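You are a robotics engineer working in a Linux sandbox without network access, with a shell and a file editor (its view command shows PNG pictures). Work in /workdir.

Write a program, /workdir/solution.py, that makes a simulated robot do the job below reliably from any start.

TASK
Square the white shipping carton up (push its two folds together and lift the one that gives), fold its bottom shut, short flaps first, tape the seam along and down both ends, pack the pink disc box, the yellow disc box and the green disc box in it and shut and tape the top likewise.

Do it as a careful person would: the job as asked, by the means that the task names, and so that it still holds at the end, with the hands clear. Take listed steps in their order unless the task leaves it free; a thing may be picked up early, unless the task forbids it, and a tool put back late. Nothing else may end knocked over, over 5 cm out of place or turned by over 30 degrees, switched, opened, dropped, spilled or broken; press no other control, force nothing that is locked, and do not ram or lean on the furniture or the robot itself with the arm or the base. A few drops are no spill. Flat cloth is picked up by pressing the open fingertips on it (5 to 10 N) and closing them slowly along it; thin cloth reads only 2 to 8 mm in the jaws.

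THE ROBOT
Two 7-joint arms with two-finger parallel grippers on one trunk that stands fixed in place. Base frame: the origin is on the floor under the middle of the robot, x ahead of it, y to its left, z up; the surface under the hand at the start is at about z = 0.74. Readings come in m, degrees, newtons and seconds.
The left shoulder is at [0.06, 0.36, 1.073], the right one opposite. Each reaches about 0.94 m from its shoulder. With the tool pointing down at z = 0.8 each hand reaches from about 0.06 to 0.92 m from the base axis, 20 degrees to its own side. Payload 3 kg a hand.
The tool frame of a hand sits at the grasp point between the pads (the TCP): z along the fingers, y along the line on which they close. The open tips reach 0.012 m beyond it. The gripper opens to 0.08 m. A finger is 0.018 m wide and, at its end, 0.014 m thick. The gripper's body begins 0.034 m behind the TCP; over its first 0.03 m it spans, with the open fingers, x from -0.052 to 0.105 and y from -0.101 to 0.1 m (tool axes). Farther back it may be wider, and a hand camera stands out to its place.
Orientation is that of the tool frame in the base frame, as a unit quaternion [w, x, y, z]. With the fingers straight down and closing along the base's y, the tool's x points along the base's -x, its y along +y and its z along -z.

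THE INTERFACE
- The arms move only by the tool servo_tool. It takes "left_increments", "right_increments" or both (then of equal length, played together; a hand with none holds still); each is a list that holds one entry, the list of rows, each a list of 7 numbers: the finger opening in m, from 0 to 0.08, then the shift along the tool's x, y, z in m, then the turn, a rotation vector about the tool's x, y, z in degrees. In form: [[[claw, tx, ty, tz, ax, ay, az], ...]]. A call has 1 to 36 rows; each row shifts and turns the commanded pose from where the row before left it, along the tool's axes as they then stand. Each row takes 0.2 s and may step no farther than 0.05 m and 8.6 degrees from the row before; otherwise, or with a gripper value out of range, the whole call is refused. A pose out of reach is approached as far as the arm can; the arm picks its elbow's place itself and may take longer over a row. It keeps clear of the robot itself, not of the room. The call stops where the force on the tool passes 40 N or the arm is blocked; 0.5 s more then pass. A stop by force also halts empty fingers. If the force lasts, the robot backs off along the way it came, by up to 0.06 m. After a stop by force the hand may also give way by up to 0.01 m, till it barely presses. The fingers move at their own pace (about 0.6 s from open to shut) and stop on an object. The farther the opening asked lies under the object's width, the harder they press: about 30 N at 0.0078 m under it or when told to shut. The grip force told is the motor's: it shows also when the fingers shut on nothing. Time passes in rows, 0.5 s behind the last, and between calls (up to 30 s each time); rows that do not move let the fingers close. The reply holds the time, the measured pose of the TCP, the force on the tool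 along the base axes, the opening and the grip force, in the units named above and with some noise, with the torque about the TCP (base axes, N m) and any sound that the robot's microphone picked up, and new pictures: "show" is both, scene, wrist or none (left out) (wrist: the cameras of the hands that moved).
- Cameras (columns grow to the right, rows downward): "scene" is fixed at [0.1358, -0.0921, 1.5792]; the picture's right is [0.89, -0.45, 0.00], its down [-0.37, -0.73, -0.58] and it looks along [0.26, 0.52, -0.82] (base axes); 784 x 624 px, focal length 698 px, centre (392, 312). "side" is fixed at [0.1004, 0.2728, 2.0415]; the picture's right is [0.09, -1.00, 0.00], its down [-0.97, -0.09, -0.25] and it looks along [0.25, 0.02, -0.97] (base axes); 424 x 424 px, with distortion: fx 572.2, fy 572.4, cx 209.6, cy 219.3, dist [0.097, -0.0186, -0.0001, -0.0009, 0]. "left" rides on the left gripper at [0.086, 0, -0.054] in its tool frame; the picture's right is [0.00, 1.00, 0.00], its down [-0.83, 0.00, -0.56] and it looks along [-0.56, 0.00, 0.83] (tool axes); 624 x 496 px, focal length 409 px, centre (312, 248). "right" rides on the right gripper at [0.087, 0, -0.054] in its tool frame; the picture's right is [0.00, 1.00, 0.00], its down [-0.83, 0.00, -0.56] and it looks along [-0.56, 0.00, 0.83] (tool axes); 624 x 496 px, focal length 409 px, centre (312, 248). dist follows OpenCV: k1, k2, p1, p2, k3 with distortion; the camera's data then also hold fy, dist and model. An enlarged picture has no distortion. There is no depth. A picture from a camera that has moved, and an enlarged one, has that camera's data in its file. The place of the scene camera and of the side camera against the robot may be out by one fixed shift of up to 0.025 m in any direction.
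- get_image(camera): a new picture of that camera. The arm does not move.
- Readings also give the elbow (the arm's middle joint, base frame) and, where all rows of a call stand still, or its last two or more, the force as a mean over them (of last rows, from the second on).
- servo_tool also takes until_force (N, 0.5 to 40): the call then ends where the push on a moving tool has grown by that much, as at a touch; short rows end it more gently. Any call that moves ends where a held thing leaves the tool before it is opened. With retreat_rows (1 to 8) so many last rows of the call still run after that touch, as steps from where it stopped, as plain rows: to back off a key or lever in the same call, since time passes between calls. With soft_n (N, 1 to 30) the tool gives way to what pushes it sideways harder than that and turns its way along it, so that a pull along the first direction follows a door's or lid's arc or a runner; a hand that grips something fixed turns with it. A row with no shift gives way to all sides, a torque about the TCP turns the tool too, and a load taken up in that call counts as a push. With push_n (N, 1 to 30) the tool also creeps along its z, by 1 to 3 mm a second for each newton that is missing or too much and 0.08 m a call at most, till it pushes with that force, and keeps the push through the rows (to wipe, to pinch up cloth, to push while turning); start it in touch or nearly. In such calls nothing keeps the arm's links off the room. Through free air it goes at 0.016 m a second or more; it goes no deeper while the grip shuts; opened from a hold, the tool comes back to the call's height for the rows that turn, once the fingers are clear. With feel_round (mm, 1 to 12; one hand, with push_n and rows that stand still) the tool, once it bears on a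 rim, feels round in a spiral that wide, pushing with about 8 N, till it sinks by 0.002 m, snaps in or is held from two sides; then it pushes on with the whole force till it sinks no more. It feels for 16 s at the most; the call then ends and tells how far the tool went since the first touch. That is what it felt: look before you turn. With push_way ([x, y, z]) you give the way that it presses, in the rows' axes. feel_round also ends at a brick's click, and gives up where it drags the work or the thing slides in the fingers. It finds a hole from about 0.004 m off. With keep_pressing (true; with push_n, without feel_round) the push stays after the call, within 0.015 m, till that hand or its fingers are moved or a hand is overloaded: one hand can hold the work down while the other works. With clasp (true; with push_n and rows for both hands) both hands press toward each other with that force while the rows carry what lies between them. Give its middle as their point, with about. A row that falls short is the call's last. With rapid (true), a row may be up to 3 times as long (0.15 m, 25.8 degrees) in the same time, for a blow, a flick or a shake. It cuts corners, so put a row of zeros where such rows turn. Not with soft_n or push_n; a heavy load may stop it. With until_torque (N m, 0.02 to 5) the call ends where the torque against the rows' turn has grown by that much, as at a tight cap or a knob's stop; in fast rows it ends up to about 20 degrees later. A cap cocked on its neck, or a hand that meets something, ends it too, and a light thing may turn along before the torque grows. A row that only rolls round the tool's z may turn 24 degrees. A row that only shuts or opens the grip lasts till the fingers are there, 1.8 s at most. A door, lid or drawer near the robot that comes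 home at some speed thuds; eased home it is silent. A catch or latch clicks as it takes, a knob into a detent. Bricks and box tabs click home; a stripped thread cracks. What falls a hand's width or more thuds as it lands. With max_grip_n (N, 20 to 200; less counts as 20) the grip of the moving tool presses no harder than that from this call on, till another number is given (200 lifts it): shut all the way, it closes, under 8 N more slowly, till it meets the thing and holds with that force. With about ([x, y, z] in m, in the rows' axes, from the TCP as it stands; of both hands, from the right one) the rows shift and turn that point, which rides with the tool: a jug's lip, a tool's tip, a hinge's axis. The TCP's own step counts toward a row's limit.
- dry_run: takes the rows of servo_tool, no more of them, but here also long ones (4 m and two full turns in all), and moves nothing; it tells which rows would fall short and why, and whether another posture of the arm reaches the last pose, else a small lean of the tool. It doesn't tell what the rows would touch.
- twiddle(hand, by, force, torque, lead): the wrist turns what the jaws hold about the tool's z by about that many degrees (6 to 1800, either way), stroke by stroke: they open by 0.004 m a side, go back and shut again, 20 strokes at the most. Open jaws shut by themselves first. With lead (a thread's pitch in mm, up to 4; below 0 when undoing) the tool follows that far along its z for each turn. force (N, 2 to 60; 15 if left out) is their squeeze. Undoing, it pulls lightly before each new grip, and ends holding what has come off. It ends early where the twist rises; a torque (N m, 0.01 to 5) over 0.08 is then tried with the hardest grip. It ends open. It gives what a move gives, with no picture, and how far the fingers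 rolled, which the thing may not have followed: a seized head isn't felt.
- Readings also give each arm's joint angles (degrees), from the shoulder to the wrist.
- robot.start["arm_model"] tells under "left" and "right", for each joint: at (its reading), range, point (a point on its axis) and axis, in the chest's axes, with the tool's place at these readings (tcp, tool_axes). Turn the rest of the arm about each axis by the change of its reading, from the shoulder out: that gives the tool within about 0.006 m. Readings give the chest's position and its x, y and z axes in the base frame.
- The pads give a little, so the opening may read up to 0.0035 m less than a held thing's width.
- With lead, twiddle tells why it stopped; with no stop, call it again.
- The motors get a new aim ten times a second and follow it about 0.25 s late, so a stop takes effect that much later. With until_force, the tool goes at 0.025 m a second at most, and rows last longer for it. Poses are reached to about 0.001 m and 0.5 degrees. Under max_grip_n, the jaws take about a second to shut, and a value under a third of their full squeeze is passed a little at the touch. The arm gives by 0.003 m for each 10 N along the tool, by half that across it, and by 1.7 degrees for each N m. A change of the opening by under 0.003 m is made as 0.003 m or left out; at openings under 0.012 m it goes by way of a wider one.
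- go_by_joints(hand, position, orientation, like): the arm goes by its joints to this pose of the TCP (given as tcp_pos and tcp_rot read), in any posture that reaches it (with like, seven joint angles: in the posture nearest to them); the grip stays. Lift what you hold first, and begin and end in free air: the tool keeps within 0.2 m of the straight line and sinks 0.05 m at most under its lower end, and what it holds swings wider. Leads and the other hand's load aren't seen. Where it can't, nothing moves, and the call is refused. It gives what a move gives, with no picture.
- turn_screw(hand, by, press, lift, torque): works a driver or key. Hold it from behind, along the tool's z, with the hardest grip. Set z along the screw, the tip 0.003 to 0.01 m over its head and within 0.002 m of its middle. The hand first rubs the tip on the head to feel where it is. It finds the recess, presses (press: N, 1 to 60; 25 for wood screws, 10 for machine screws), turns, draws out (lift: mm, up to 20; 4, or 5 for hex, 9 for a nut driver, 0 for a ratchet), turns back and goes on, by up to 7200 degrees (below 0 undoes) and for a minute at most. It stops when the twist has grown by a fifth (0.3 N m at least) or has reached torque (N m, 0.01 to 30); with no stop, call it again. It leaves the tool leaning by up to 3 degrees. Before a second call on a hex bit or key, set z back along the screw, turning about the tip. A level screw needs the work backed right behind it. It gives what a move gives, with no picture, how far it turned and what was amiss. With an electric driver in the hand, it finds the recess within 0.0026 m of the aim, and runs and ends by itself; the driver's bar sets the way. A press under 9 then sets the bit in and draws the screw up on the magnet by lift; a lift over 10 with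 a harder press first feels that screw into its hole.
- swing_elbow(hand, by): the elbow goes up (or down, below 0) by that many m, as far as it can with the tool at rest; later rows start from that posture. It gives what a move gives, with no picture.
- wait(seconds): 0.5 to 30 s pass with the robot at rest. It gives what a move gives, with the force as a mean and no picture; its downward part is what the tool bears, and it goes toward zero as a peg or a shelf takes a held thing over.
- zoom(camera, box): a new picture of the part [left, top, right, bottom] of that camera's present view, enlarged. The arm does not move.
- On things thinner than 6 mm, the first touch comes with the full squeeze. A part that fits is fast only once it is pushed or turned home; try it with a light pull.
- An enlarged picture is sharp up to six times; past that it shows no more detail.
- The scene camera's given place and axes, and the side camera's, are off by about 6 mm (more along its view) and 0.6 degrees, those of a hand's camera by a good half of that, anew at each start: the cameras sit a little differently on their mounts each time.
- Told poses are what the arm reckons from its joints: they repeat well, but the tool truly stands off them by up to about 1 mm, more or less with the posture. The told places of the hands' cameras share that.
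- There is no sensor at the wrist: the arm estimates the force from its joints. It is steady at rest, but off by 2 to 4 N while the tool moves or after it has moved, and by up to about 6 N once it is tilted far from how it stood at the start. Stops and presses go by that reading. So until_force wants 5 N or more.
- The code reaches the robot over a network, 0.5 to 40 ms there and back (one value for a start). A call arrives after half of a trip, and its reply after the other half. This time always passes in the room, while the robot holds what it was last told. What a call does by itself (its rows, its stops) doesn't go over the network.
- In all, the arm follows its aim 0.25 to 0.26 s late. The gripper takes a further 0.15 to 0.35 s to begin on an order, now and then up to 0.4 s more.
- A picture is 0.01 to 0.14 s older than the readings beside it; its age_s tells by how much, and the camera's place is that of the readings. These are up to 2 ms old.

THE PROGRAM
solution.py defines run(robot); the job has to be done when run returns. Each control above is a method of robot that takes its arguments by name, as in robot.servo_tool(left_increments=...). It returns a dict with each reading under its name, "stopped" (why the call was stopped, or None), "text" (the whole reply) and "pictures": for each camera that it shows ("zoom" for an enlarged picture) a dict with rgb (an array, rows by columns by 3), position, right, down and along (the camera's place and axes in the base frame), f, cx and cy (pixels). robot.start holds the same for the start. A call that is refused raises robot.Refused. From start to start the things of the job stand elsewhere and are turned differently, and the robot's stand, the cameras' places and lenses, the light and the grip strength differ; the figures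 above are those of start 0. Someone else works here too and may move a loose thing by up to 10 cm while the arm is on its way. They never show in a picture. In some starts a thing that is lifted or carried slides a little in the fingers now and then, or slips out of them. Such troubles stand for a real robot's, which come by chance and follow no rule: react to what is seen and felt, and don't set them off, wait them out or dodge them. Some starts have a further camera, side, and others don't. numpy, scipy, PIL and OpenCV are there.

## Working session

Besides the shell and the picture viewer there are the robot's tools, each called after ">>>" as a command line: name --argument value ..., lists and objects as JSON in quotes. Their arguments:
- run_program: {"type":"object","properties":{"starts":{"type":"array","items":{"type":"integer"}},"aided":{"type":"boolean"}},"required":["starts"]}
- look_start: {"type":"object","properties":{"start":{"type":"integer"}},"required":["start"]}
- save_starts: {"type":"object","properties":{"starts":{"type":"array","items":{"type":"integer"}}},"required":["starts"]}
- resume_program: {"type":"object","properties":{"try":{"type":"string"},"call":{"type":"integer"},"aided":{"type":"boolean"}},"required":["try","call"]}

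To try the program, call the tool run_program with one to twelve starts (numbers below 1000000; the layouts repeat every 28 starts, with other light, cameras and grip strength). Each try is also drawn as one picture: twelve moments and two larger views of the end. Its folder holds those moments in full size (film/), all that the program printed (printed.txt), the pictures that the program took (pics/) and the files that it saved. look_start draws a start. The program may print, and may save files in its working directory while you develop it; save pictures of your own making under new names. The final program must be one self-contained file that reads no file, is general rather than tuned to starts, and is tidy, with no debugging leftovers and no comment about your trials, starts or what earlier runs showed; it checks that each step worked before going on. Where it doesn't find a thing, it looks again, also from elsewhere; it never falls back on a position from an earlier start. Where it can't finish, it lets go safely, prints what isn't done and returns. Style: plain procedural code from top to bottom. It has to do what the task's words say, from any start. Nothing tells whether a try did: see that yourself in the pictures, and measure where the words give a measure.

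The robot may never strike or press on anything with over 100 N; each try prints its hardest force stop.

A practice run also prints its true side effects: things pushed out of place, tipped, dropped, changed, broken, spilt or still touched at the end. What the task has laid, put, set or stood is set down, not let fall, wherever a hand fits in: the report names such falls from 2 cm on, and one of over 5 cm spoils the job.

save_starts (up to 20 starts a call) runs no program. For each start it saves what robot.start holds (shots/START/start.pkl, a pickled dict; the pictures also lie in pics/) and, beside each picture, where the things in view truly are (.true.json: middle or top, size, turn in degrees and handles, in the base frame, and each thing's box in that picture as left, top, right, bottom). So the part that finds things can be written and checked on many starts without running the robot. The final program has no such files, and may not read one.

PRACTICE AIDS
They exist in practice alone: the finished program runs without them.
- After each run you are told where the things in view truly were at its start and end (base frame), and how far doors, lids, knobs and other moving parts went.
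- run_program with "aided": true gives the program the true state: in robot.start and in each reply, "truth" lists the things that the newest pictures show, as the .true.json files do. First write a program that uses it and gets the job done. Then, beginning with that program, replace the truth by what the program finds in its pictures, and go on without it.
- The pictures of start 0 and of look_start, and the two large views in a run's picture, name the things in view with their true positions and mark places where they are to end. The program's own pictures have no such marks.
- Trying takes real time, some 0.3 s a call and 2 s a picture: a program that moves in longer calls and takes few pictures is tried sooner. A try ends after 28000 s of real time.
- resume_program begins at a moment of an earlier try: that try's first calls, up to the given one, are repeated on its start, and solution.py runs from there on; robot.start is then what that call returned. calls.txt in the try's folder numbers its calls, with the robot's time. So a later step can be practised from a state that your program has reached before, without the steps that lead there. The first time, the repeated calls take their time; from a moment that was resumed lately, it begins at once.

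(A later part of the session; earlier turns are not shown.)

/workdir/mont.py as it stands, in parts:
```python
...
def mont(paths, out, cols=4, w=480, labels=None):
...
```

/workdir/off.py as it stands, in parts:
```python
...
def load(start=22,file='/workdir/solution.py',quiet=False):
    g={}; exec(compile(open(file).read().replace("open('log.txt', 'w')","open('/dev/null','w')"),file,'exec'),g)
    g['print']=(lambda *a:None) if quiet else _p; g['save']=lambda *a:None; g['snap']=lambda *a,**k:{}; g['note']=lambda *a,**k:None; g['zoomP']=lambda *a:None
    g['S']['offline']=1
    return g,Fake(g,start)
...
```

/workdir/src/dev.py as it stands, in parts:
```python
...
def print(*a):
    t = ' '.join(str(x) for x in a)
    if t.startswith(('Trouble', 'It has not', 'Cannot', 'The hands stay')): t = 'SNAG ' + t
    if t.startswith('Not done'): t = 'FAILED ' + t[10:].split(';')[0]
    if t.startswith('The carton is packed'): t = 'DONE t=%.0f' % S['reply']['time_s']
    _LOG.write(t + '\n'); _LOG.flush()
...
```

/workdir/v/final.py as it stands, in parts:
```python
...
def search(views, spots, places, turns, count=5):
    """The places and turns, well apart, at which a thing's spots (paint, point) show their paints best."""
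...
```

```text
truly, at the start (base frame, m): white shipping carton middle [0.516, 0.202, 0.741], turned -111.0 degrees; disc box middle [0.455, 0.417, 0.778], turned -142.0 degrees; white shipping carton inside top [0.475, 0.218, 0.813], turned -111.0 degrees; disc box middle [0.604, 0.479, 0.778], turned 47.0 degrees; disc box middle [0.446, 0.505, 0.778], turned 14.0 degrees; white shipping carton back top flap middle [0.546, 0.041, 0.75], turned to 0.0 degrees (shut 90.0, open 0.0); white shipping carton back wall middle [0.466, 0.072, 0.75], turned to 178.0 degrees (shut 90.0, open 0.0); white shipping carton right top flap middle [0.532, 0.014, 0.744], turned to -0.0 degrees (shut 90.0, open 0.0); white shipping carton right wall middle [0.455, 0.044, 0.744], turned to 2.0 degrees (shut 90.0, open 0.0); white shipping carton front top flap middle [0.596, 0.172, 0.741], turned to 0.0 degrees (shut 90.0, open 0.0); white shipping carton back bottom flap middle [0.386, 0.103, 0.75], turned to 0.0 degrees (shut 90.0, open 0.0); white shipping carton right bottom flap middle [0.379, 0.073, 0.744], turned to -0.0 degrees (shut 90.0, open 0.0); white shipping carton left top flap middle [0.604, 0.201, 0.747], turned to 0.0 degrees (shut 90.0, open 0.0); white shipping carton left wall middle [0.527, 0.23, 0.747], turned to 2.0 degrees (shut 90.0, open 0.0); white shipping carton front bottom flap middle [0.437, 0.233, 0.741], turned to 0.0 degrees (shut 90.0, open 0.0); red tape gun middle [0.606, -0.166, 0.769], turned -4.0 degrees
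truly, at the end (base frame, m): white shipping carton middle [0.512, 0.143, 0.791], turned 1.0 degrees; disc box middle [0.562, 0.101, 0.784], turned -180.0 degrees; white shipping carton inside top [0.513, 0.072, 0.747], turned 1.0 degrees; disc box middle [0.562, 0.045, 0.784], turned 1.0 degrees; disc box middle [0.466, 0.099, 0.784], turned 0.0 degrees; white shipping carton back top flap middle [0.514, 0.035, 0.841], turned to 90.1 degrees (shut 90.0, open 0.0); white shipping carton left top flap middle [0.447, 0.071, 0.838], turned to 90.0 degrees (shut 90.0, open 0.0); white shipping carton front top flap middle [0.513, 0.108, 0.841], turned to 90.3 degrees (shut 90.0, open 0.0); white shipping carton back wall middle [0.514, 0.0, 0.791], turned to 90.2 degrees (shut 90.0, open 0.0); white shipping carton right top flap middle [0.579, 0.072, 0.838], turned to 90.0 degrees (shut 90.0, open 0.0); white shipping carton left wall middle [0.412, 0.07, 0.791], turned to 89.8 degrees (shut 90.0, open 0.0)
truly, parts that move: white shipping carton back top flap turns from 90 (shut) to 0 (open) degrees: 0 at the start, -105.7 to 90.3 on the way, 90.1 at the end; white shipping carton back wall turns from 90 (shut) to 0 (open) degrees: 178 at the start, 49 to 178 on the way, 90.2 at the end; white shipping carton right top flap turns from 90 (shut) to 0 (open) degrees: -0 at the start, -0 to 101.5 on the way, 90 at the end; white shipping carton right wall turns from 90 (shut) to 0 (open) degrees: 2 at the start, 2 to 131 on the way, 89.8 at the end; white shipping carton front top flap turns from 90 (shut) to 0 (open) degrees: 0 at the start, -107.4 to 90.3 on the way, 90.3 at the end; white shipping carton back bottom flap turns from 90 (shut) to 0 (open) degrees: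 0 at the start, -1.8 to 90.3 on the way, 90 at the end; white shipping carton right bottom flap turns from 90 (shut) to 0 (open) degrees: -0 at the start, -0 to 109.3 on the way, 89.7 at the end; white shipping carton left top flap turns from 90 (shut) to 0 (open) degrees: 0 at the start, 0 to 101.8 on the way, 90 at the end
Trouble while trying to pack the pink box: a move was stopped: stopped in row 6 (left hand): the held thing left the tool; the commanded pose is now the measured one.
It has not worked to pack the pink box.
The carton is packed and taped.

start 232: the program ran to its end; ended at 1455 s after 568 calls; force stops 0; side effects: none; picture: runs/145_start232/film.png
truly, at the start (base frame, m): disc box middle [0.757, -0.081, 0.778], turned 158.0 degrees; white shipping carton inside top [0.64, -0.265, 0.813], turned -132.0 degrees; disc box middle [0.874, -0.2, 0.778], turned 93.0 degrees; disc box middle [0.912, -0.094, 0.778], turned -53.0 degrees; white shipping carton back bottom flap middle [0.516, -0.342, 0.75], turned to 0.0 degrees (shut 90.0, open 0.0); white shipping carton right bottom flap middle [0.499, -0.366, 0.744], turned to -0.0 degrees (shut 90.0, open 0.0); white shipping carton back wall middle [0.58, -0.399, 0.75], turned to 178.0 degrees (shut 90.0, open 0.0); white shipping carton right wall middle [0.559, -0.421, 0.744], turned to 2.0 degrees (shut 90.0, open 0.0); white shipping carton front bottom flap middle [0.61, -0.238, 0.741], turned to 0.0 degrees (shut 90.0, open 0.0); white shipping carton left bottom flap middle [0.633, -0.218, 0.747], turned to 0.0 degrees (shut 90.0, open 0.0); white shipping carton back top flap middle [0.643, -0.456, 0.75], turned to 0.0 degrees (shut 90.0, open 0.0); white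 shipping carton right top flap middle [0.62, -0.476, 0.744], turned to -0.0 degrees (shut 90.0, open 0.0); white shipping carton left wall middle [0.694, -0.273, 0.747], turned to 2.0 degrees (shut 90.0, open 0.0); white shipping carton front top flap middle [0.737, -0.353, 0.741], turned to 0.0 degrees (shut 90.0, open 0.0); white shipping carton left top flap middle [0.754, -0.328, 0.747], turned to 0.0 degrees (shut 90.0, open 0.0); red tape gun middle [0.492, -0.641, 0.769], turned -49.0 degrees
truly, at the end (base frame, m): white shipping carton middle [0.638, -0.187, 0.791], turned -11.0 degrees; disc box middle [0.676, -0.239, 0.784], turned -11.0 degrees; white shipping carton inside top [0.624, -0.257, 0.747], turned -11.0 degrees; disc box middle [0.669, -0.297, 0.784], turned 168.0 degrees; disc box middle [0.581, -0.219, 0.784], turned -12.0 degrees; white shipping carton front top flap middle [0.631, -0.222, 0.841], turned to 90.3 degrees (shut 90.0, open 0.0); white shipping carton left top flap middle [0.561, -0.244, 0.838], turned to 90.0 degrees (shut 90.0, open 0.0); white shipping carton back top flap middle [0.621, -0.293, 0.841], turned to 90.1 degrees (shut 90.0, open 0.0); white shipping carton right top flap middle [0.691, -0.271, 0.838], turned to 90.0 degrees (shut 90.0, open 0.0); white shipping carton back wall middle [0.614, -0.328, 0.791], turned to 91.5 degrees (shut 90.0, open 0.0); white shipping carton left wall middle [0.526, -0.238, 0.791], turned to 88.5 degrees (shut 90.0, open 0.0)
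truly, parts that move: white shipping carton back bottom flap turns from 90 (shut) to 0 (open) degrees: 0 at the start, -1.8 to 90.3 on the way, 90 at the end; white shipping carton right bottom flap turns from 90 (shut) to 0 (open) degrees: -0 at the start, -0 to 108.3 on the way, 89.7 at the end; white shipping carton back wall turns from 90 (shut) to 0 (open) degrees: 178 at the start, 48.9 to 178 on the way, 91.5 at the end; white shipping carton right wall turns from 90 (shut) to 0 (open) degrees: 2 at the start, 2 to 131.1 on the way, 88.5 at the end; white shipping carton front bottom flap turns from 90 (shut) to 0 (open) degrees: 0 at the start, -1.5 to 90.3 on the way, 90 at the end; white shipping carton left bottom flap turns from 90 (shut) to 0 (open) degrees: 0 at the start, 0 to 107.2 on the way, 89.7 at the end; white shipping carton back top flap turns from 90 (shut) to 0 (open) degrees: 0 at the start, -108.6 to 90.3 on the way, 90.1 at the end; white shipping carton right top flap turns from 90 (shut) to 0 (open) degrees: -0 at the start, -0 to 101.8 on the way, 90 at the end
It has not worked to fold the long bottom flaps.
The carton is packed and taped.

start 233: the program ran to its end; ended at 1142 s after 453 calls; force stops 0; side effects: none; picture: runs/145_start233/film.png
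truly, at the start (base frame, m): disc box middle [0.487, 0.357, 0.778], turned 166.0 degrees; white shipping carton inside top [0.646, 0.227, 0.813], turned -149.0 degrees; disc box middle [0.608, 0.516, 0.778], turned -154.0 degrees; disc box middle [0.692, 0.418, 0.778], turned 119.0 degrees; white shipping carton back top flap middle [0.594, 0.044, 0.75], turned to 0.0 degrees (shut 90.0, open 0.0); red tape gun middle [0.611, -0.092, 0.769], turned 2.0 degrees; white shipping carton right top flap middle [0.566, 0.031, 0.744], turned to -0.0 degrees (shut 90.0, open 0.0); white shipping carton back wall middle [0.549, 0.117, 0.75], turned to 178.0 degrees (shut 90.0, open 0.0); white shipping carton right wall middle [0.524, 0.101, 0.744], turned to 2.0 degrees (shut 90.0, open 0.0); white shipping carton front top flap middle [0.713, 0.116, 0.741], turned to 0.0 degrees (shut 90.0, open 0.0); white shipping carton left top flap middle [0.737, 0.135, 0.747], turned to 0.0 degrees (shut 90.0, open 0.0); white shipping carton back bottom flap middle [0.505, 0.189, 0.75], turned to 0.0 degrees (shut 90.0, open 0.0); white shipping carton left wall middle [0.695, 0.205, 0.747], turned to 2.0 degrees (shut 90.0, open 0.0); white shipping carton right bottom flap middle [0.481, 0.171, 0.744], turned to -0.0 degrees (shut 90.0, open 0.0); white shipping carton front bottom flap middle [0.624, 0.262, 0.741], turned to 0.0 degrees (shut 90.0, open 0.0); white shipping carton left bottom flap middle [0.652, 0.275, 0.747], turned to 0.0 degrees (shut 90.0, open 0.0)
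truly, at the end (base frame, m): white shipping carton middle [0.525, 0.197, 0.791], turned -2.0 degrees; disc box middle [0.572, 0.151, 0.784], turned 178.0 degrees; white shipping carton inside top [0.522, 0.126, 0.747], turned -2.0 degrees; disc box middle [0.569, 0.095, 0.784], turned 177.0 degrees; disc box middle [0.477, 0.156, 0.784], turned -3.0 degrees; white shipping carton back top flap middle [0.521, 0.09, 0.841], turned to 90.1 degrees (shut 90.0, open 0.0); white shipping carton left top flap middle [0.457, 0.128, 0.838], turned to 90.0 degrees (shut 90.0, open 0.0); white shipping carton front top flap middle [0.524, 0.162, 0.841], turned to 90.3 degrees (shut 90.0, open 0.0); white shipping carton back wall middle [0.52, 0.054, 0.791], turned to 90.2 degrees (shut 90.0, open 0.0); white shipping carton right top flap middle [0.589, 0.123, 0.838], turned to 90.0 degrees (shut 90.0, open 0.0)
truly, parts that move: white shipping carton back top flap turns from 90 (shut) to 0 (open) degrees: 0 at the start, -107 to 90.4 on the way, 90.1 at the end; white shipping carton right top flap turns from 90 (shut) to 0 (open) degrees: -0 at the start, -0 to 101.8 on the way, 90 at the end; white shipping carton back wall turns from 90 (shut) to 0 (open) degrees: 178 at the start, 48.9 to 178 on the way, 90.2 at the end; white shipping carton right wall turns from 90 (shut) to 0 (open) degrees: 2 at the start, 2 to 131.1 on the way, 89.8 at the end; white shipping carton front top flap turns from 90 (shut) to 0 (open) degrees: 0 at the start, -107.7 to 90.3 on the way, 90.3 at the end; white shipping carton left top flap turns from 90 (shut) to 0 (open) degrees: 0 at the start, 0 to 101.9 on the way, 90 at the end; white shipping carton back bottom flap turns from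 90 (shut) to 0 (open) degrees: 0 at the start, -1.8 to 90.4 on the way, 90 at the end; white shipping carton left wall turns from 90 (shut) to 0 (open) degrees: 2 at the start, 2 to 131.1 on the way, 89.8 at the end
The carton is packed and taped.
```

```bash
cd /workdir && cmp solution.py v/final_144.py && cmp solution.py runs/145_start222/solution.py && echo same; ls runs/145_start222 runs/145_start222/film; ls runs/145_start222/pics | tail -8; cat fr.py; cat mont.py
```

```text
same
runs/145_start222:
calls.txt
film
film.png
pics
printed.txt
solution.py

runs/145_start222/film:
00_0s.png
01_44s.png
02_72s.png
03_136s.png
04_176s.png
05_244s.png
06_352s.png
07_446s.png
08_554s.png
09_689s.png
10_854s.png
11_1014s.png
395_right.json
395_right.png
443_left.json
443_left.png
444_right.json
444_right.png
450_left.json
450_left.png
"""views of a final-build run: from fr import *; load_run(folder); views(n, m)"""
import os,sys,json,glob; os.environ['OMP_NUM_THREADS']='1'
from vis import *
for f in ('paths','room'): exec(open('src/%s.py'%f).read())
def pic(folder,name):
    d=json.load(open('runs/%s/pics/%s.json'%(folder,name))); d['rgb']=cv2.imread('runs/%s/pics/%s.png'%(folder,name))[:,:,::-1].copy(); return d
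def names(folder): return sorted(os.path.basename(f)[:-4] for f in glob.glob('runs/%s/pics/*.png'%folder) if not f.endswith('side.png'))
def load_run(folder):
    S.update(casts={},mounts=np.zeros((2,6)),folder=folder,at={}); S['left']=(np.array([.4,0,1]),)
    return [view(n) for n in ('001_left','002_right','003_scene')]
def view(n):
    p=pic(S['folder'],n); return dict(prepare(n.split('_')[1],p),rgb=p['rgb'])
def I(v): return ','.join('%d' % round(x) for x in v)
import sys, cv2, numpy as np
def mont(paths, out, cols=4, w=480, labels=None):
    ims=[]
    for i,p in enumerate(paths):
        im=cv2.imread(p) if isinstance(p,str) else p
        if im is None: im=np.zeros((100,100,3),np.uint8)
        h=int(im.shape[0]*w/im.shape[1])
        im=cv2.resize(im,(w,h),interpolation=cv2.INTER_AREA)
        lab=labels[i] if labels else (p.split('/')[-1] if isinstance(p,str) else str(i))
        cv2.putText(im,lab,(4,16),cv2.FONT_HERSHEY_SIMPLEX,0.5,(0,255,255),1,cv2.LINE_AA)
        ims.append(im)
    H=max(i.shape[0] for i in ims)
    ims=[np.pad(i,((0,H-i.shape[0]),(0,0),(0,0))) for i in ims]
    while len(ims)%cols: ims.append(np.zeros_like(ims[0]))
    cv2.imwrite(out,np.vstack([np.hstack(ims[r:r+cols]) for r in range(0,len(ims),cols)]))
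if __name__=='__main__':
    mont(sys.argv[4:],sys.argv[1],int(sys.argv[2]),int(sys.argv[3]))
```

```bash
cd /workdir && cat > t70.py <<'E'
import glob,json,re,os,cv2,numpy as np
from mont import mont
# true end place of the carton's middle in each try (from the reply)
END={222:(.519,.082),223:(.496,.088),224:(.444,.16),225:(.555,.11),226:(.555,.085),227:(.51,.094),228:(.523,.102),229:(.504,.103),230:(.523,.123),231:(.513,.072),232:(.624,-.257),233:(.522,.126)}
ims=[];labs=[]
for s,(x,y) in END.items():
    d='runs/145_start%d'%s; f=sorted(glob.glob(d+'/film/*.png'))[-1]; im=cv2.imread(f); ims.append(im); labs.append(str(s))
print(ims[0].shape)
mont(ims,'v/a.png',4,490,labs)
E
python3 t70.py; cat runs/145_start222/pics/450_left.json | head -30; grep -c . runs/145_start222/calls.txt; grep -n "get_image" runs/145_start222/calls.txt | sed -n 1,60p | cut -c1-70 | tr '\n' ';' | cut -c1-2500
```

```text
(400, 640, 3)
{"position": [0.7876, 0.0923, 1.1594], "right": [0.037, -0.9993, -0.0001], "down": [-0.8828, -0.0327, 0.4687], "along": [-0.4684, -0.0173, -0.8834], "f": 408.6, "cx": 312.0, "cy": 248.0, "age_s": 0.037}409
1:1 0.1 s get_image;2:2 0.1 s get_image;3:3 0.2 s get_image;7:7 5.5 s get_image;8:8 5.5 s get_image;11:11 39.6 s get_image;12:12 39.7 s get_image;22:22 59.2 s get_image;23:23 59.2 s get_image;27:27 72.5 s get_image;28:28 72.5 s get_image;42:42 151.0 s get_image;43:43 151.1 s get_image;46:46 160.1 s get_image;47:47 160.1 s get_image;58:58 186.6 s get_image;59:59 186.7 s get_image;64:64 198.1 s get_image;65:65 198.2 s get_image;75:75 237.9 s get_image;76:76 237.9 s get_image;80:80 247.0 s get_image;81:81 247.0 s get_image;96:96 304.7 s get_image;97:97 304.8 s get_image;98:98 307.2 s get_image;99:99 307.2 s get_image;104:104 318.9 s get_image;108:108 325.8 s get_image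;117:117 343.3 s get_image;169:169 465.6 s get_image;170:170 465.6 s get_image;174:174 473.5 s get_image;192:192 525.9 s get_image;193:193 525.9 s get_image;197:197 534.1 s get_image;198:198 534.1 s get_image;209:209 559.2 s get_image;210:210 559.2 s get_image;214:214 566.5 s get_image;215:215 566.5 s get_image;223:223 584.8 s get_image;224:224 584.8 s get_image;227:227 590.0 s get_image;230:230 595.4 s get_image;232:232 597.8 s get_image;240:240 612.5 s get_image;247:247 629.5 s get_image;248:248 629.5 s get_image;251:251 634.4 s get_image;253:253 637.7 s get_image;255:255 640.0 s get_image;263:263 654.4 s get_image;271:271 672.5 s get_image;272:272 672.6 s get_image;276:276 678.5 s get_image;278:278 682.4 s get_image;280:280 684.8 s get_image;288:288 699.3 s get_image;295:295 717.8 s get_image;
```

View /workdir/v/a.png

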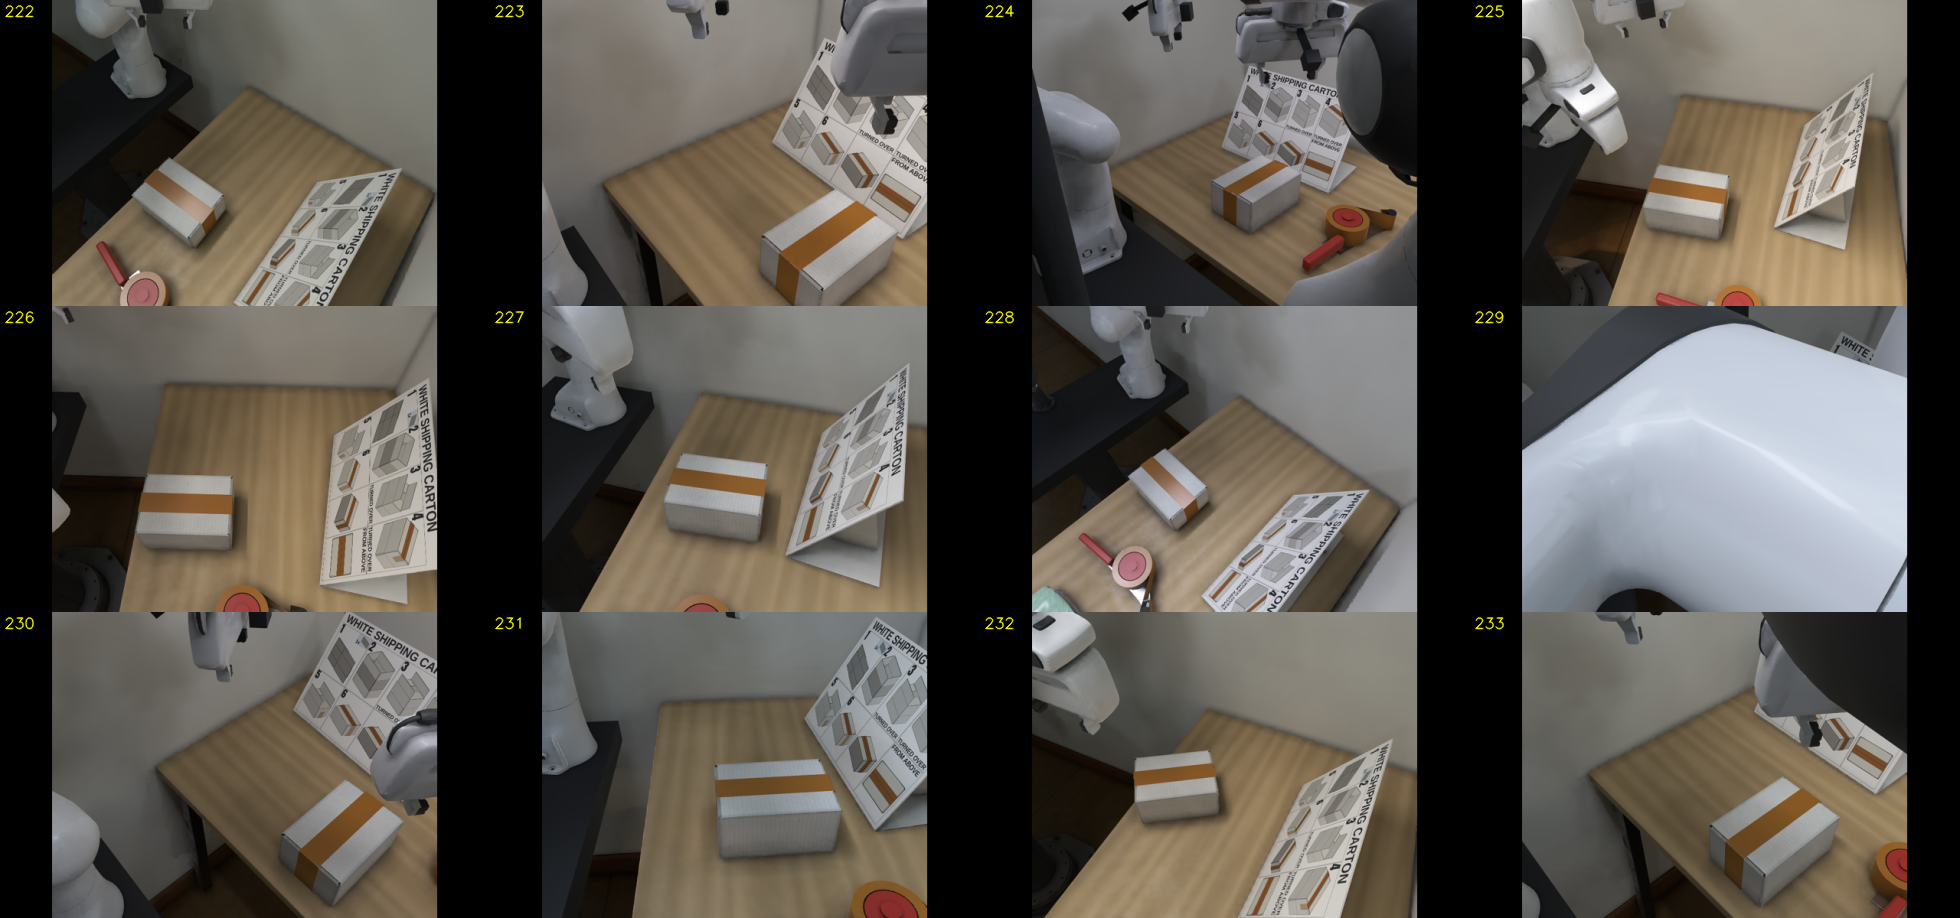

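```bash
cd /workdir && sed -n '/^def is_taped/,/^# ----/p' src/job.py | grep -v "# dev"; cat > t71.py <<'E'
import glob,json,re,os,cv2,sys,numpy as np
from mont import mont
END={222:(.519,.082),223:(.496,.088),224:(.444,.16),225:(.555,.11),226:(.555,.085),227:(.51,.094),228:(.523,.102),229:(.504,.103),230:(.523,.123),231:(.513,.072),232:(.624,-.257),233:(.522,.126)}
def crop(f,p,half):
    c=json.load(open(f[:-4]+'.json')); im=cv2.imread(f); v=np.array(p)-c['position']; z=v@c['along']
    u,w=c['cx']+c['f']*(v@c['right'])/z,c['cy']+c['f']*(v@c['down'])/z; r=c['f']*half/z; k=120/r
    return cv2.warpAffine(im,np.array([[k,0,120-k*u],[0,k,120-k*w]]),(240,240),flags=cv2.INTER_CUBIC)
rows={}
for s,(x,y) in END.items():
    fs=[f for f in sorted(glob.glob('runs/145_start%d/pics/*.png'%s)) if re.search('left|right',f)]
    C=[json.load(open(f[:-4]+'.json')) for f in fs]
    # the looks at the far end wall: the camera stands beyond the carton and looks back
    far=[i for i,c in enumerate(C) if c['along'][0]<-.3 and c['position'][0]>x+.12 and c['position'][2]>1.05]
    print(s,[os.path.basename(fs[i])[:-4] for i in far],len(fs))
    b,t=far[0],far[-1]
    rows[s]=[crop(fs[i],(x,y+.02,.87),.17) for i in (b-2,b-1,b)]+[crop(fs[i],(x,y,.8),.15) for i in (t-2,t-1,t)]
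for n,part in enumerate((list(rows)[:6],list(rows)[6:])):
    mont([im for s in part for im in rows[s]],'v/%s.png'%'ab'[n],6,240,['%d %s'%(s,l) for s in part for l in ('bot','bot','bot far','top','top','top far')])
E
python3 t71.py
```

```text
def is_taped(packed):
    """There is tape along the seam, as low as the flaps lie when they are flat, and down each end that a hand can look at."""
    see_carton(S['form'], opened(carton(), 0, 90, 90))
    views, top = S['views'], rim_height(packed) + 0.001
    pose = refine(views, SHAPES[S['form']], opened(carton(), 0, 90, 90), (6, 4, 3))
    if not shows_tape(views, placed(lattice(np.linspace(-0.095, 0.095, 20), (-0.008, 0.008), [top]), pose)):
        return False
    S['at'][S['form']] = pose
    for end in (-1, 1):
        points = placed(lattice([end * (LENGTH + 0.001)], (-0.008, 0, 0.008), top - np.linspace(0.02, 0.036, 5)), pose)
        if end > 0 or not shows_tape(views, points):
            closer = look_at(points.mean(0), -end * heading(pose[2]), 62, 0.36)
            if closer and not shows_tape(closer, points):
                return False
    return True


# ---------------------------------------------------------------- packing
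222 ['081_left', '203_left', '338_left', '450_left'] 78
223 ['086_left', '201_left', '344_left', '457_left'] 78
224 ['088_right', '207_left', '348_left', '542_left'] 86
225 ['085_left', '207_left', '344_left', '458_left'] 78
226 ['085_left', '199_left', '339_left', '453_left'] 78
227 ['089_left', '209_left', '365_left', '478_left'] 83
228 ['098_left', '219_left', '372_left', '487_left'] 87
229 ['087_left', '205_left', '215_right', '268_right', '434_left', '549_left'] 94
230 ['084_left', '202_left', '260_left', '361_left', '471_left'] 83
231 ['084_left', '212_left', '394_left', '509_left'] 91
232 ['169_right', '316_right', '381_right', '400_right', '453_right', '473_right', '498_right', '612_right'] 110
233 ['107_left', '229_left', '382_left', '495_left'] 87
```

View /workdir/v/a.png

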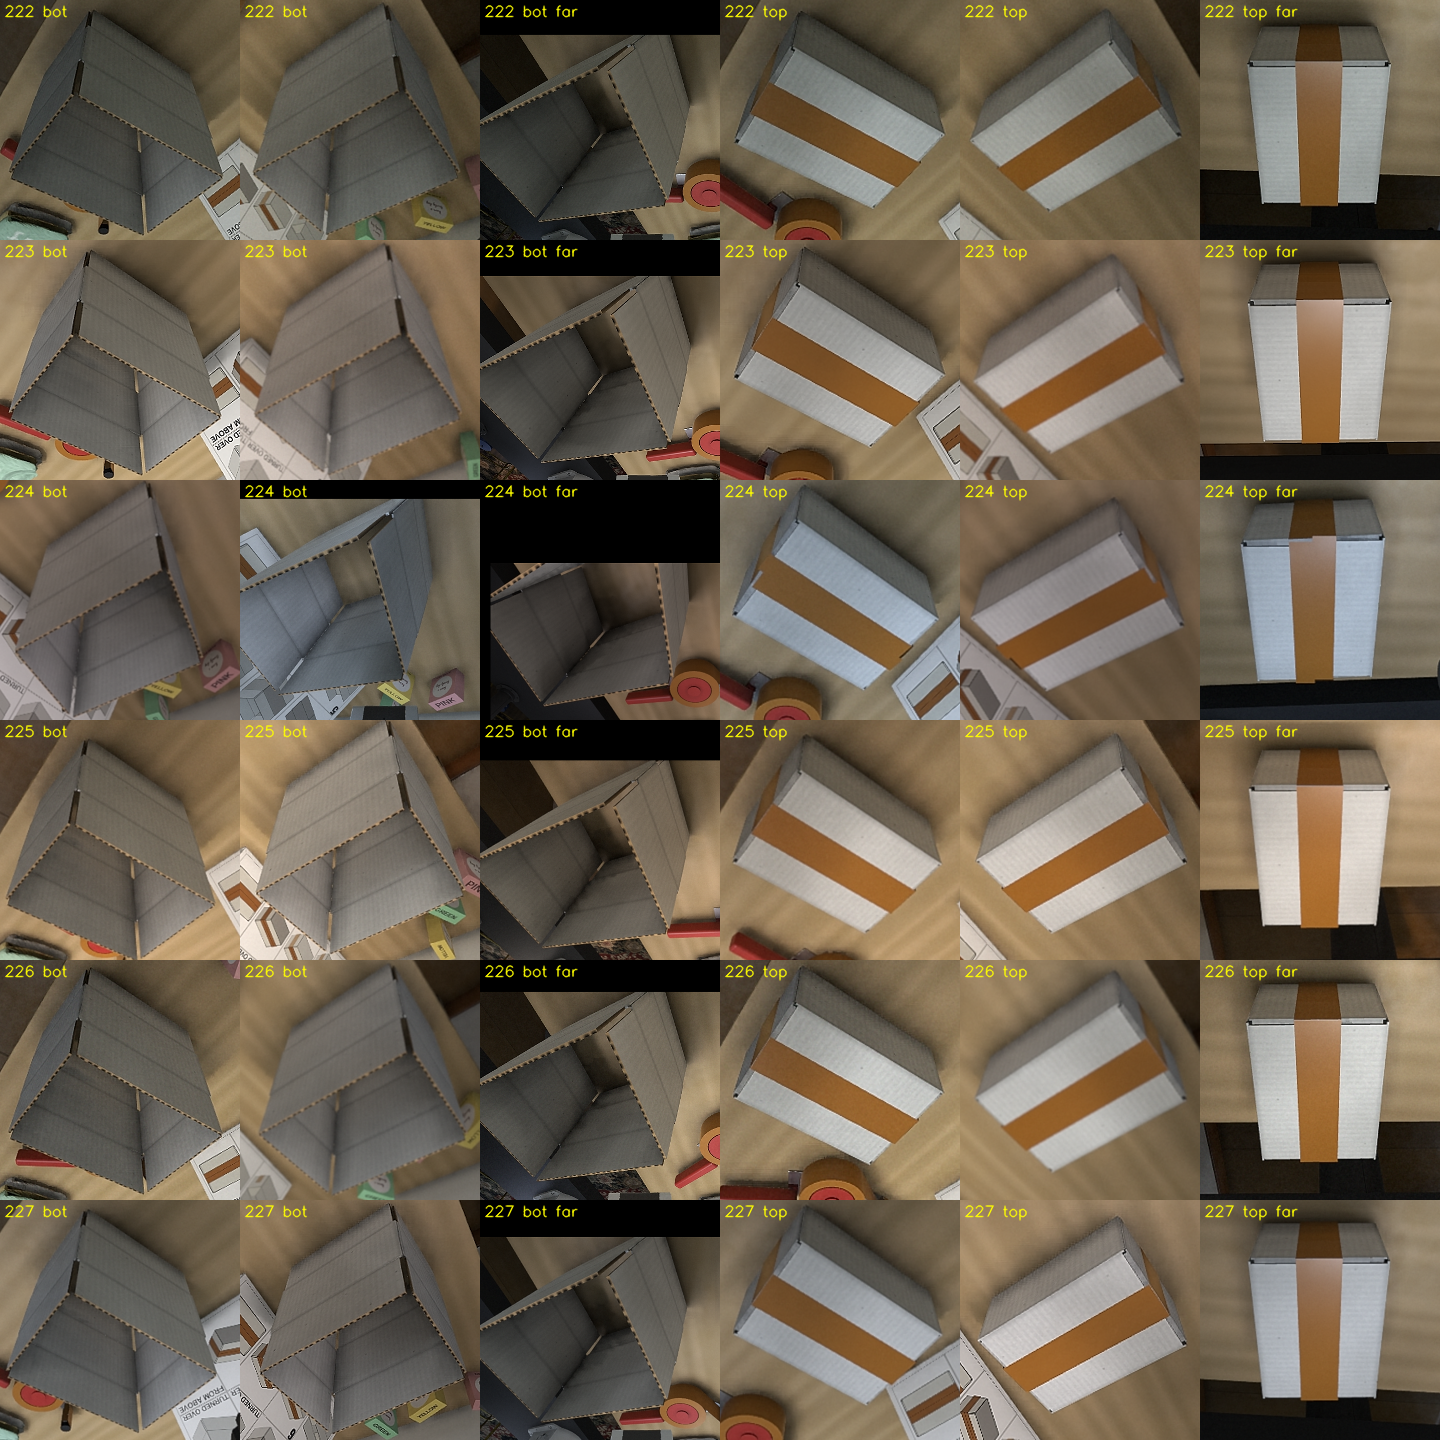

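View /workdir/v/b.png

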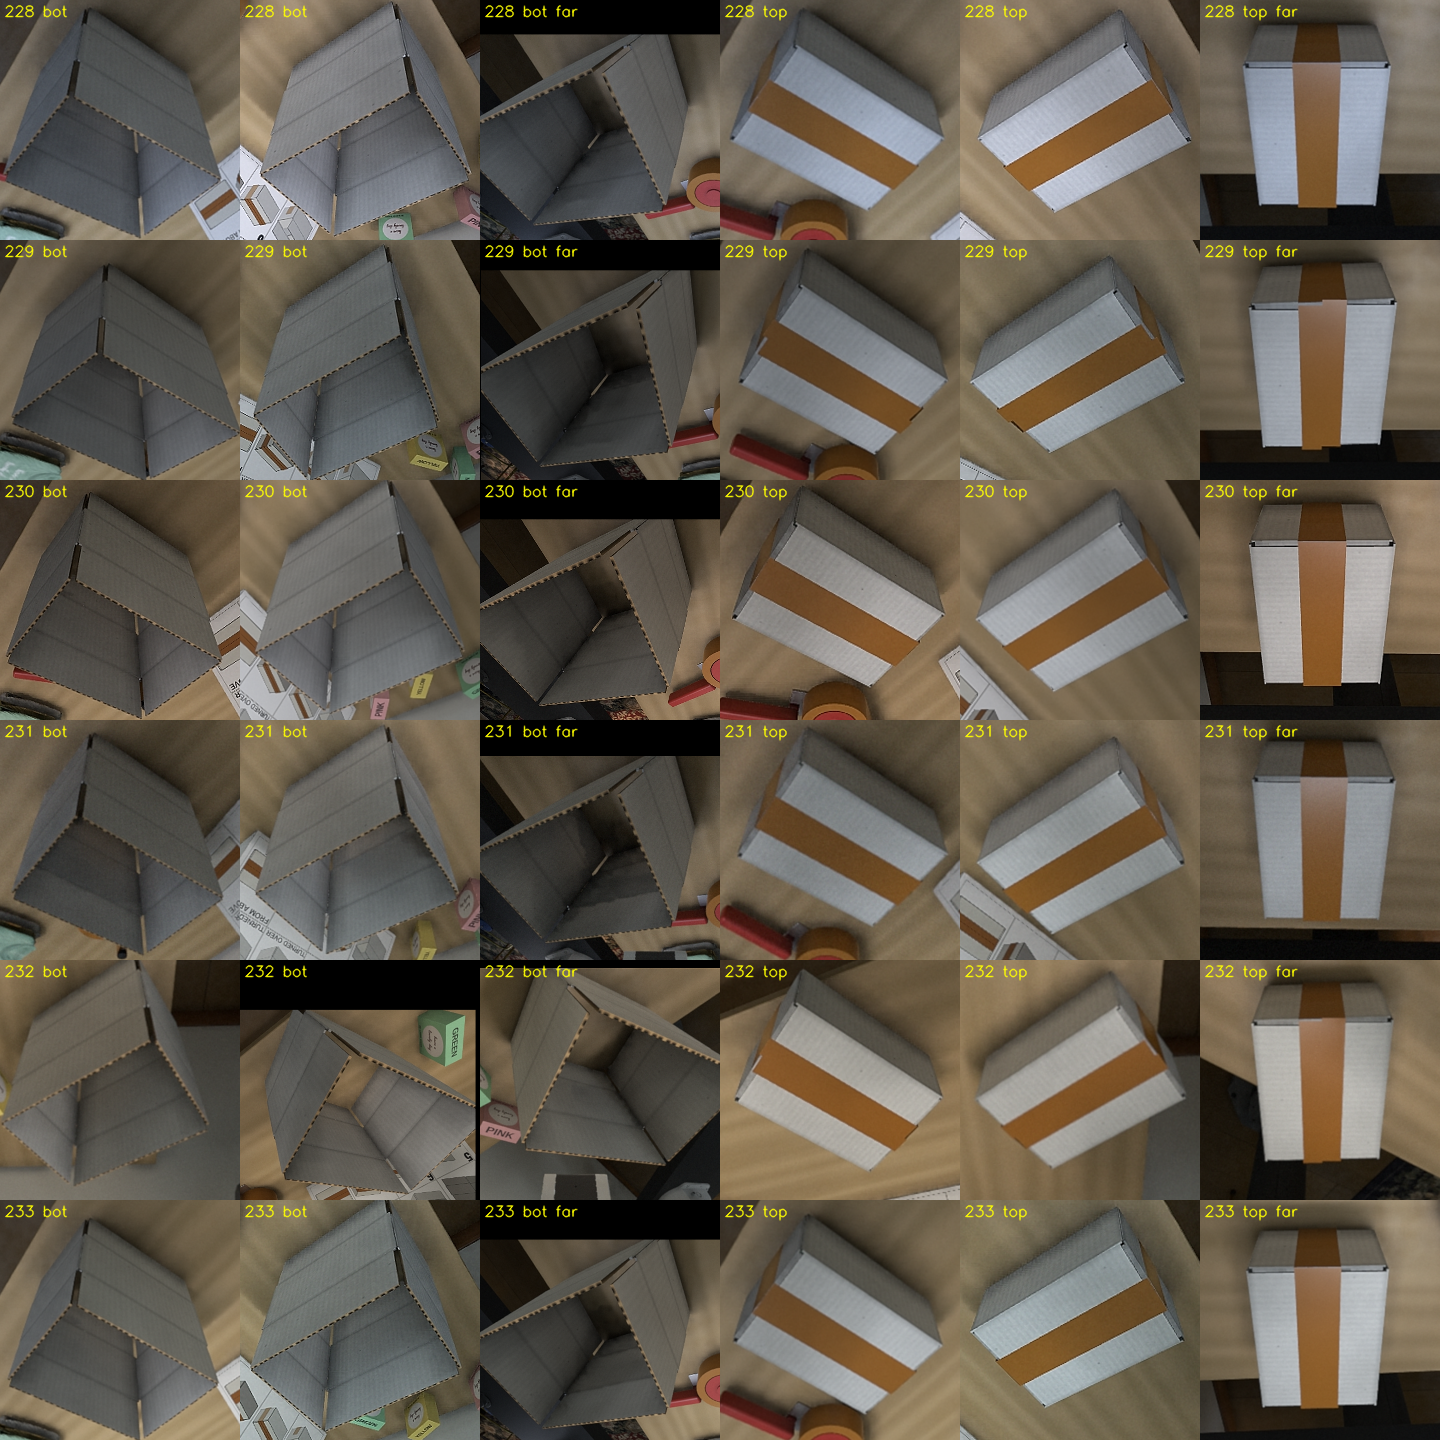

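```bash
cd /workdir && python3 - <<'E'
s=open('t71.py').read()
s=s.replace("b,t=far[0],far[-1]","b,t=far[1],far[-2]").replace("[crop(fs[i],(x,y+.02,.87),.17) for i in (b-2,b-1,b)]+[crop(fs[i],(x,y,.8),.15) for i in (t-2,t-1,t)]","[crop(fs[i],(x,y+.02,.87),.17) for i in (b-2,b-1,b)]+[crop(fs[i],(x,y,.8),.15) for i in (t-2,t-1,t)]").replace("'top','top','top far'","'in','in','in'").replace("    print(s,","    0 and print(s,")
exec(s)
E
```

```text
(no output)
```

View /workdir/v/a.png

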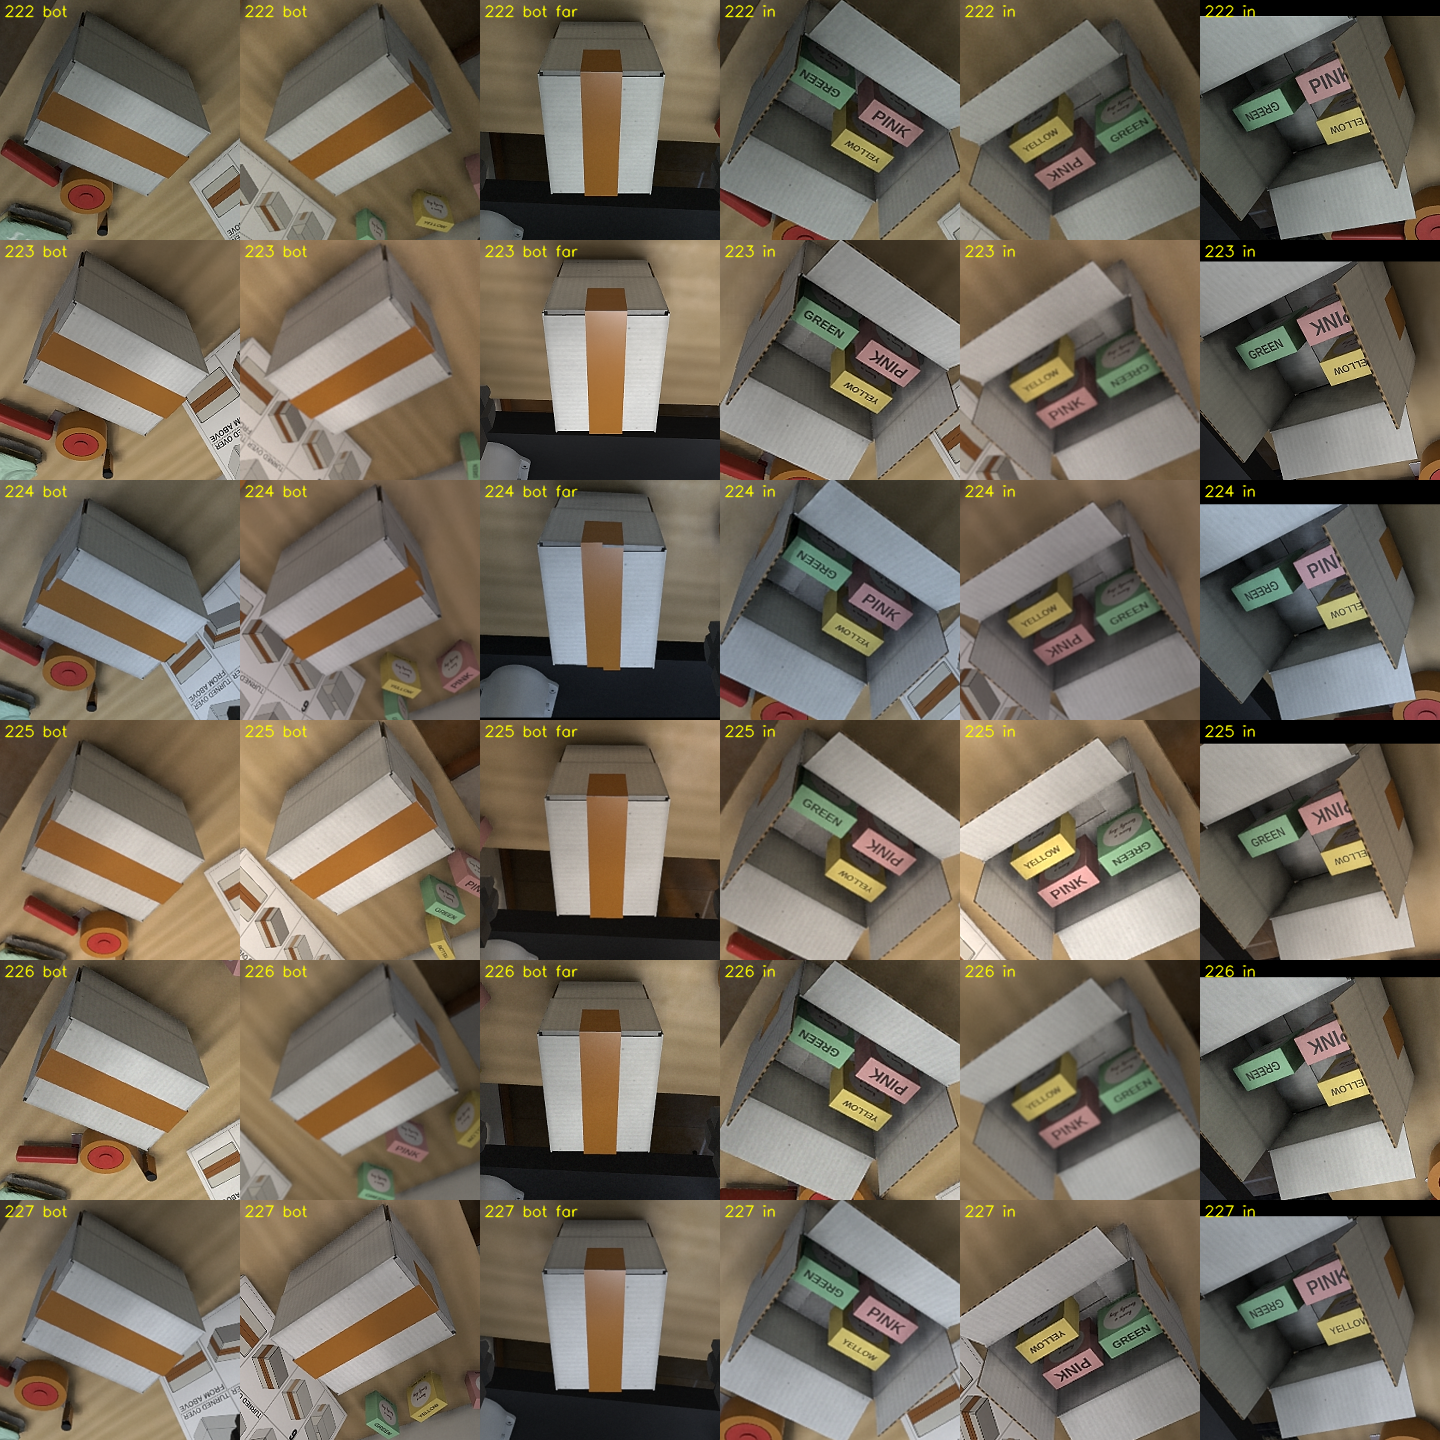

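View /workdir/v/b.png

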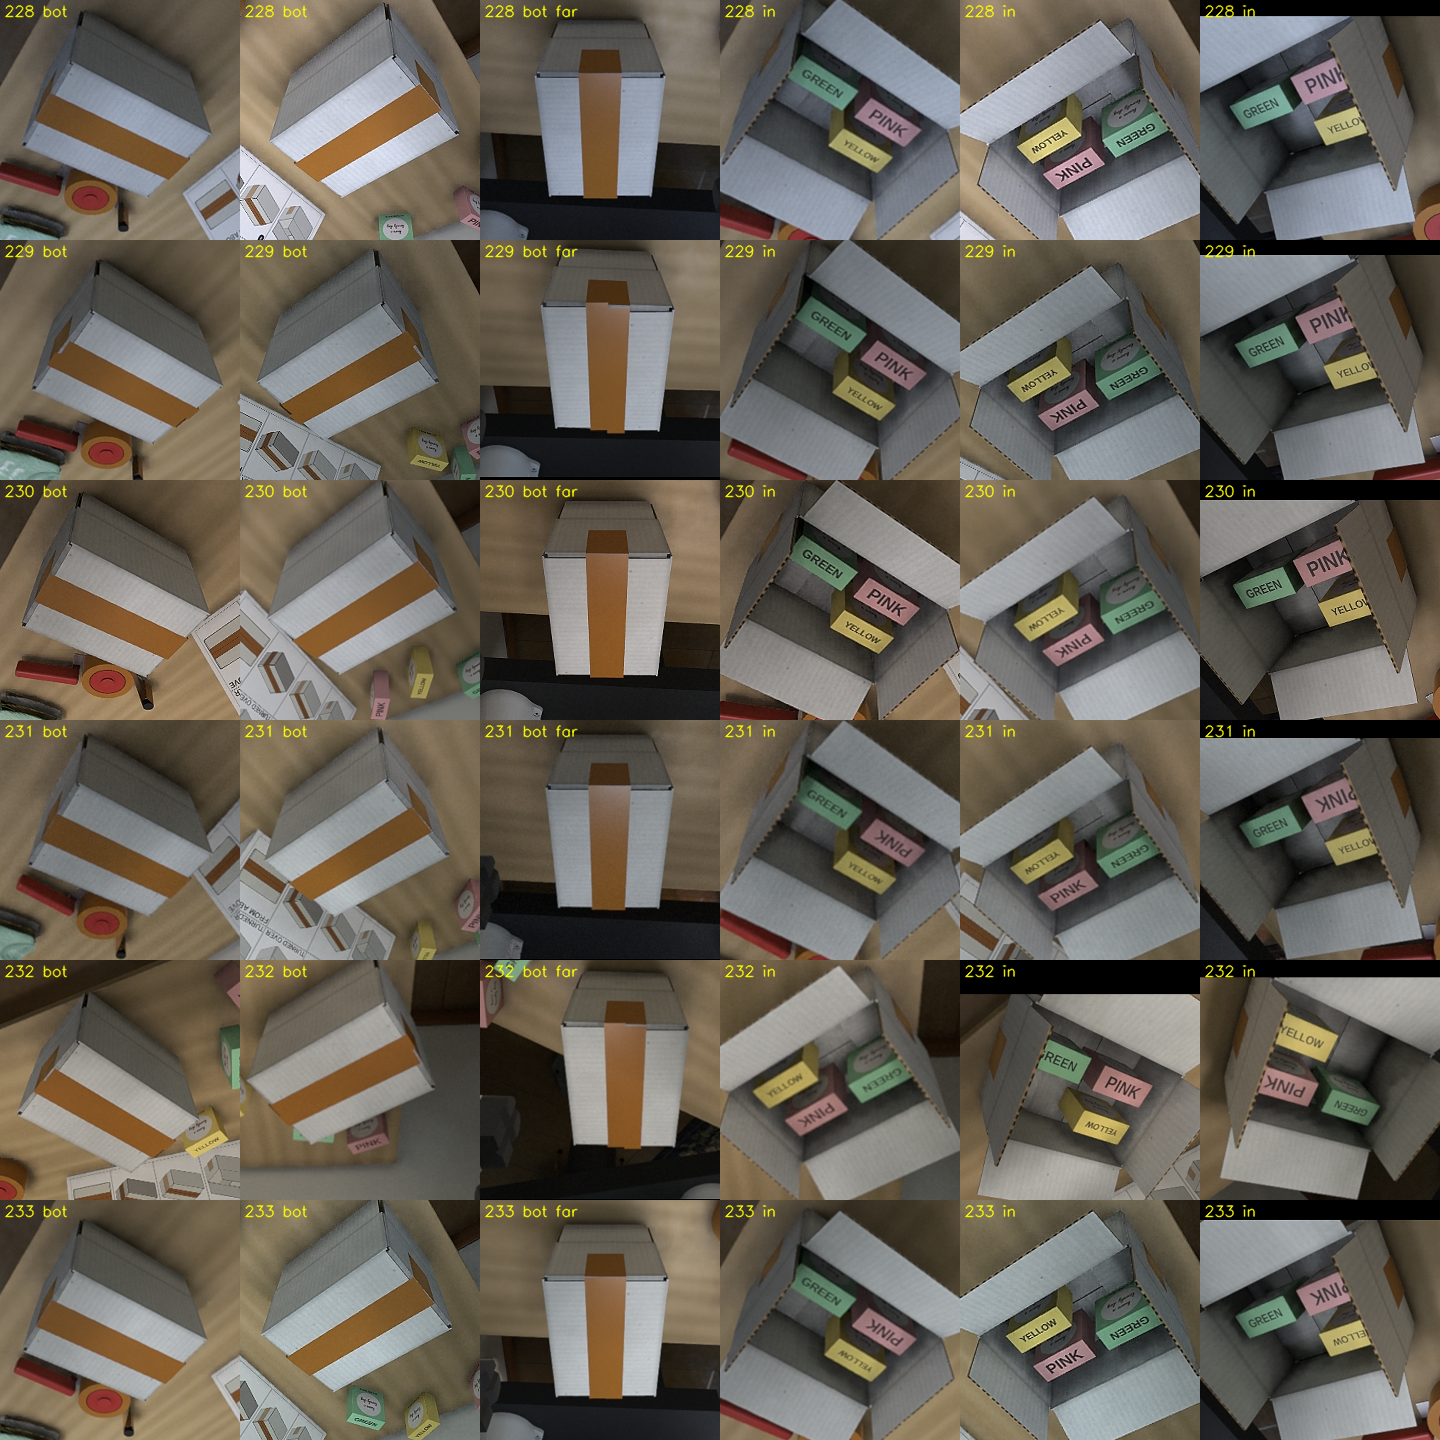

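```bash
cd /workdir && for d in runs/145_start*; do cmp solution.py $d/solution.py || echo DIFFERENT $d; done; python3 -m py_compile solution.py && echo compiles; grep -nEi "open\(|pickle|imread|imwrite|truth|# dev|start [0-9]|layout [0-9]|trial|debug" solution.py
```

```text
compiles
```

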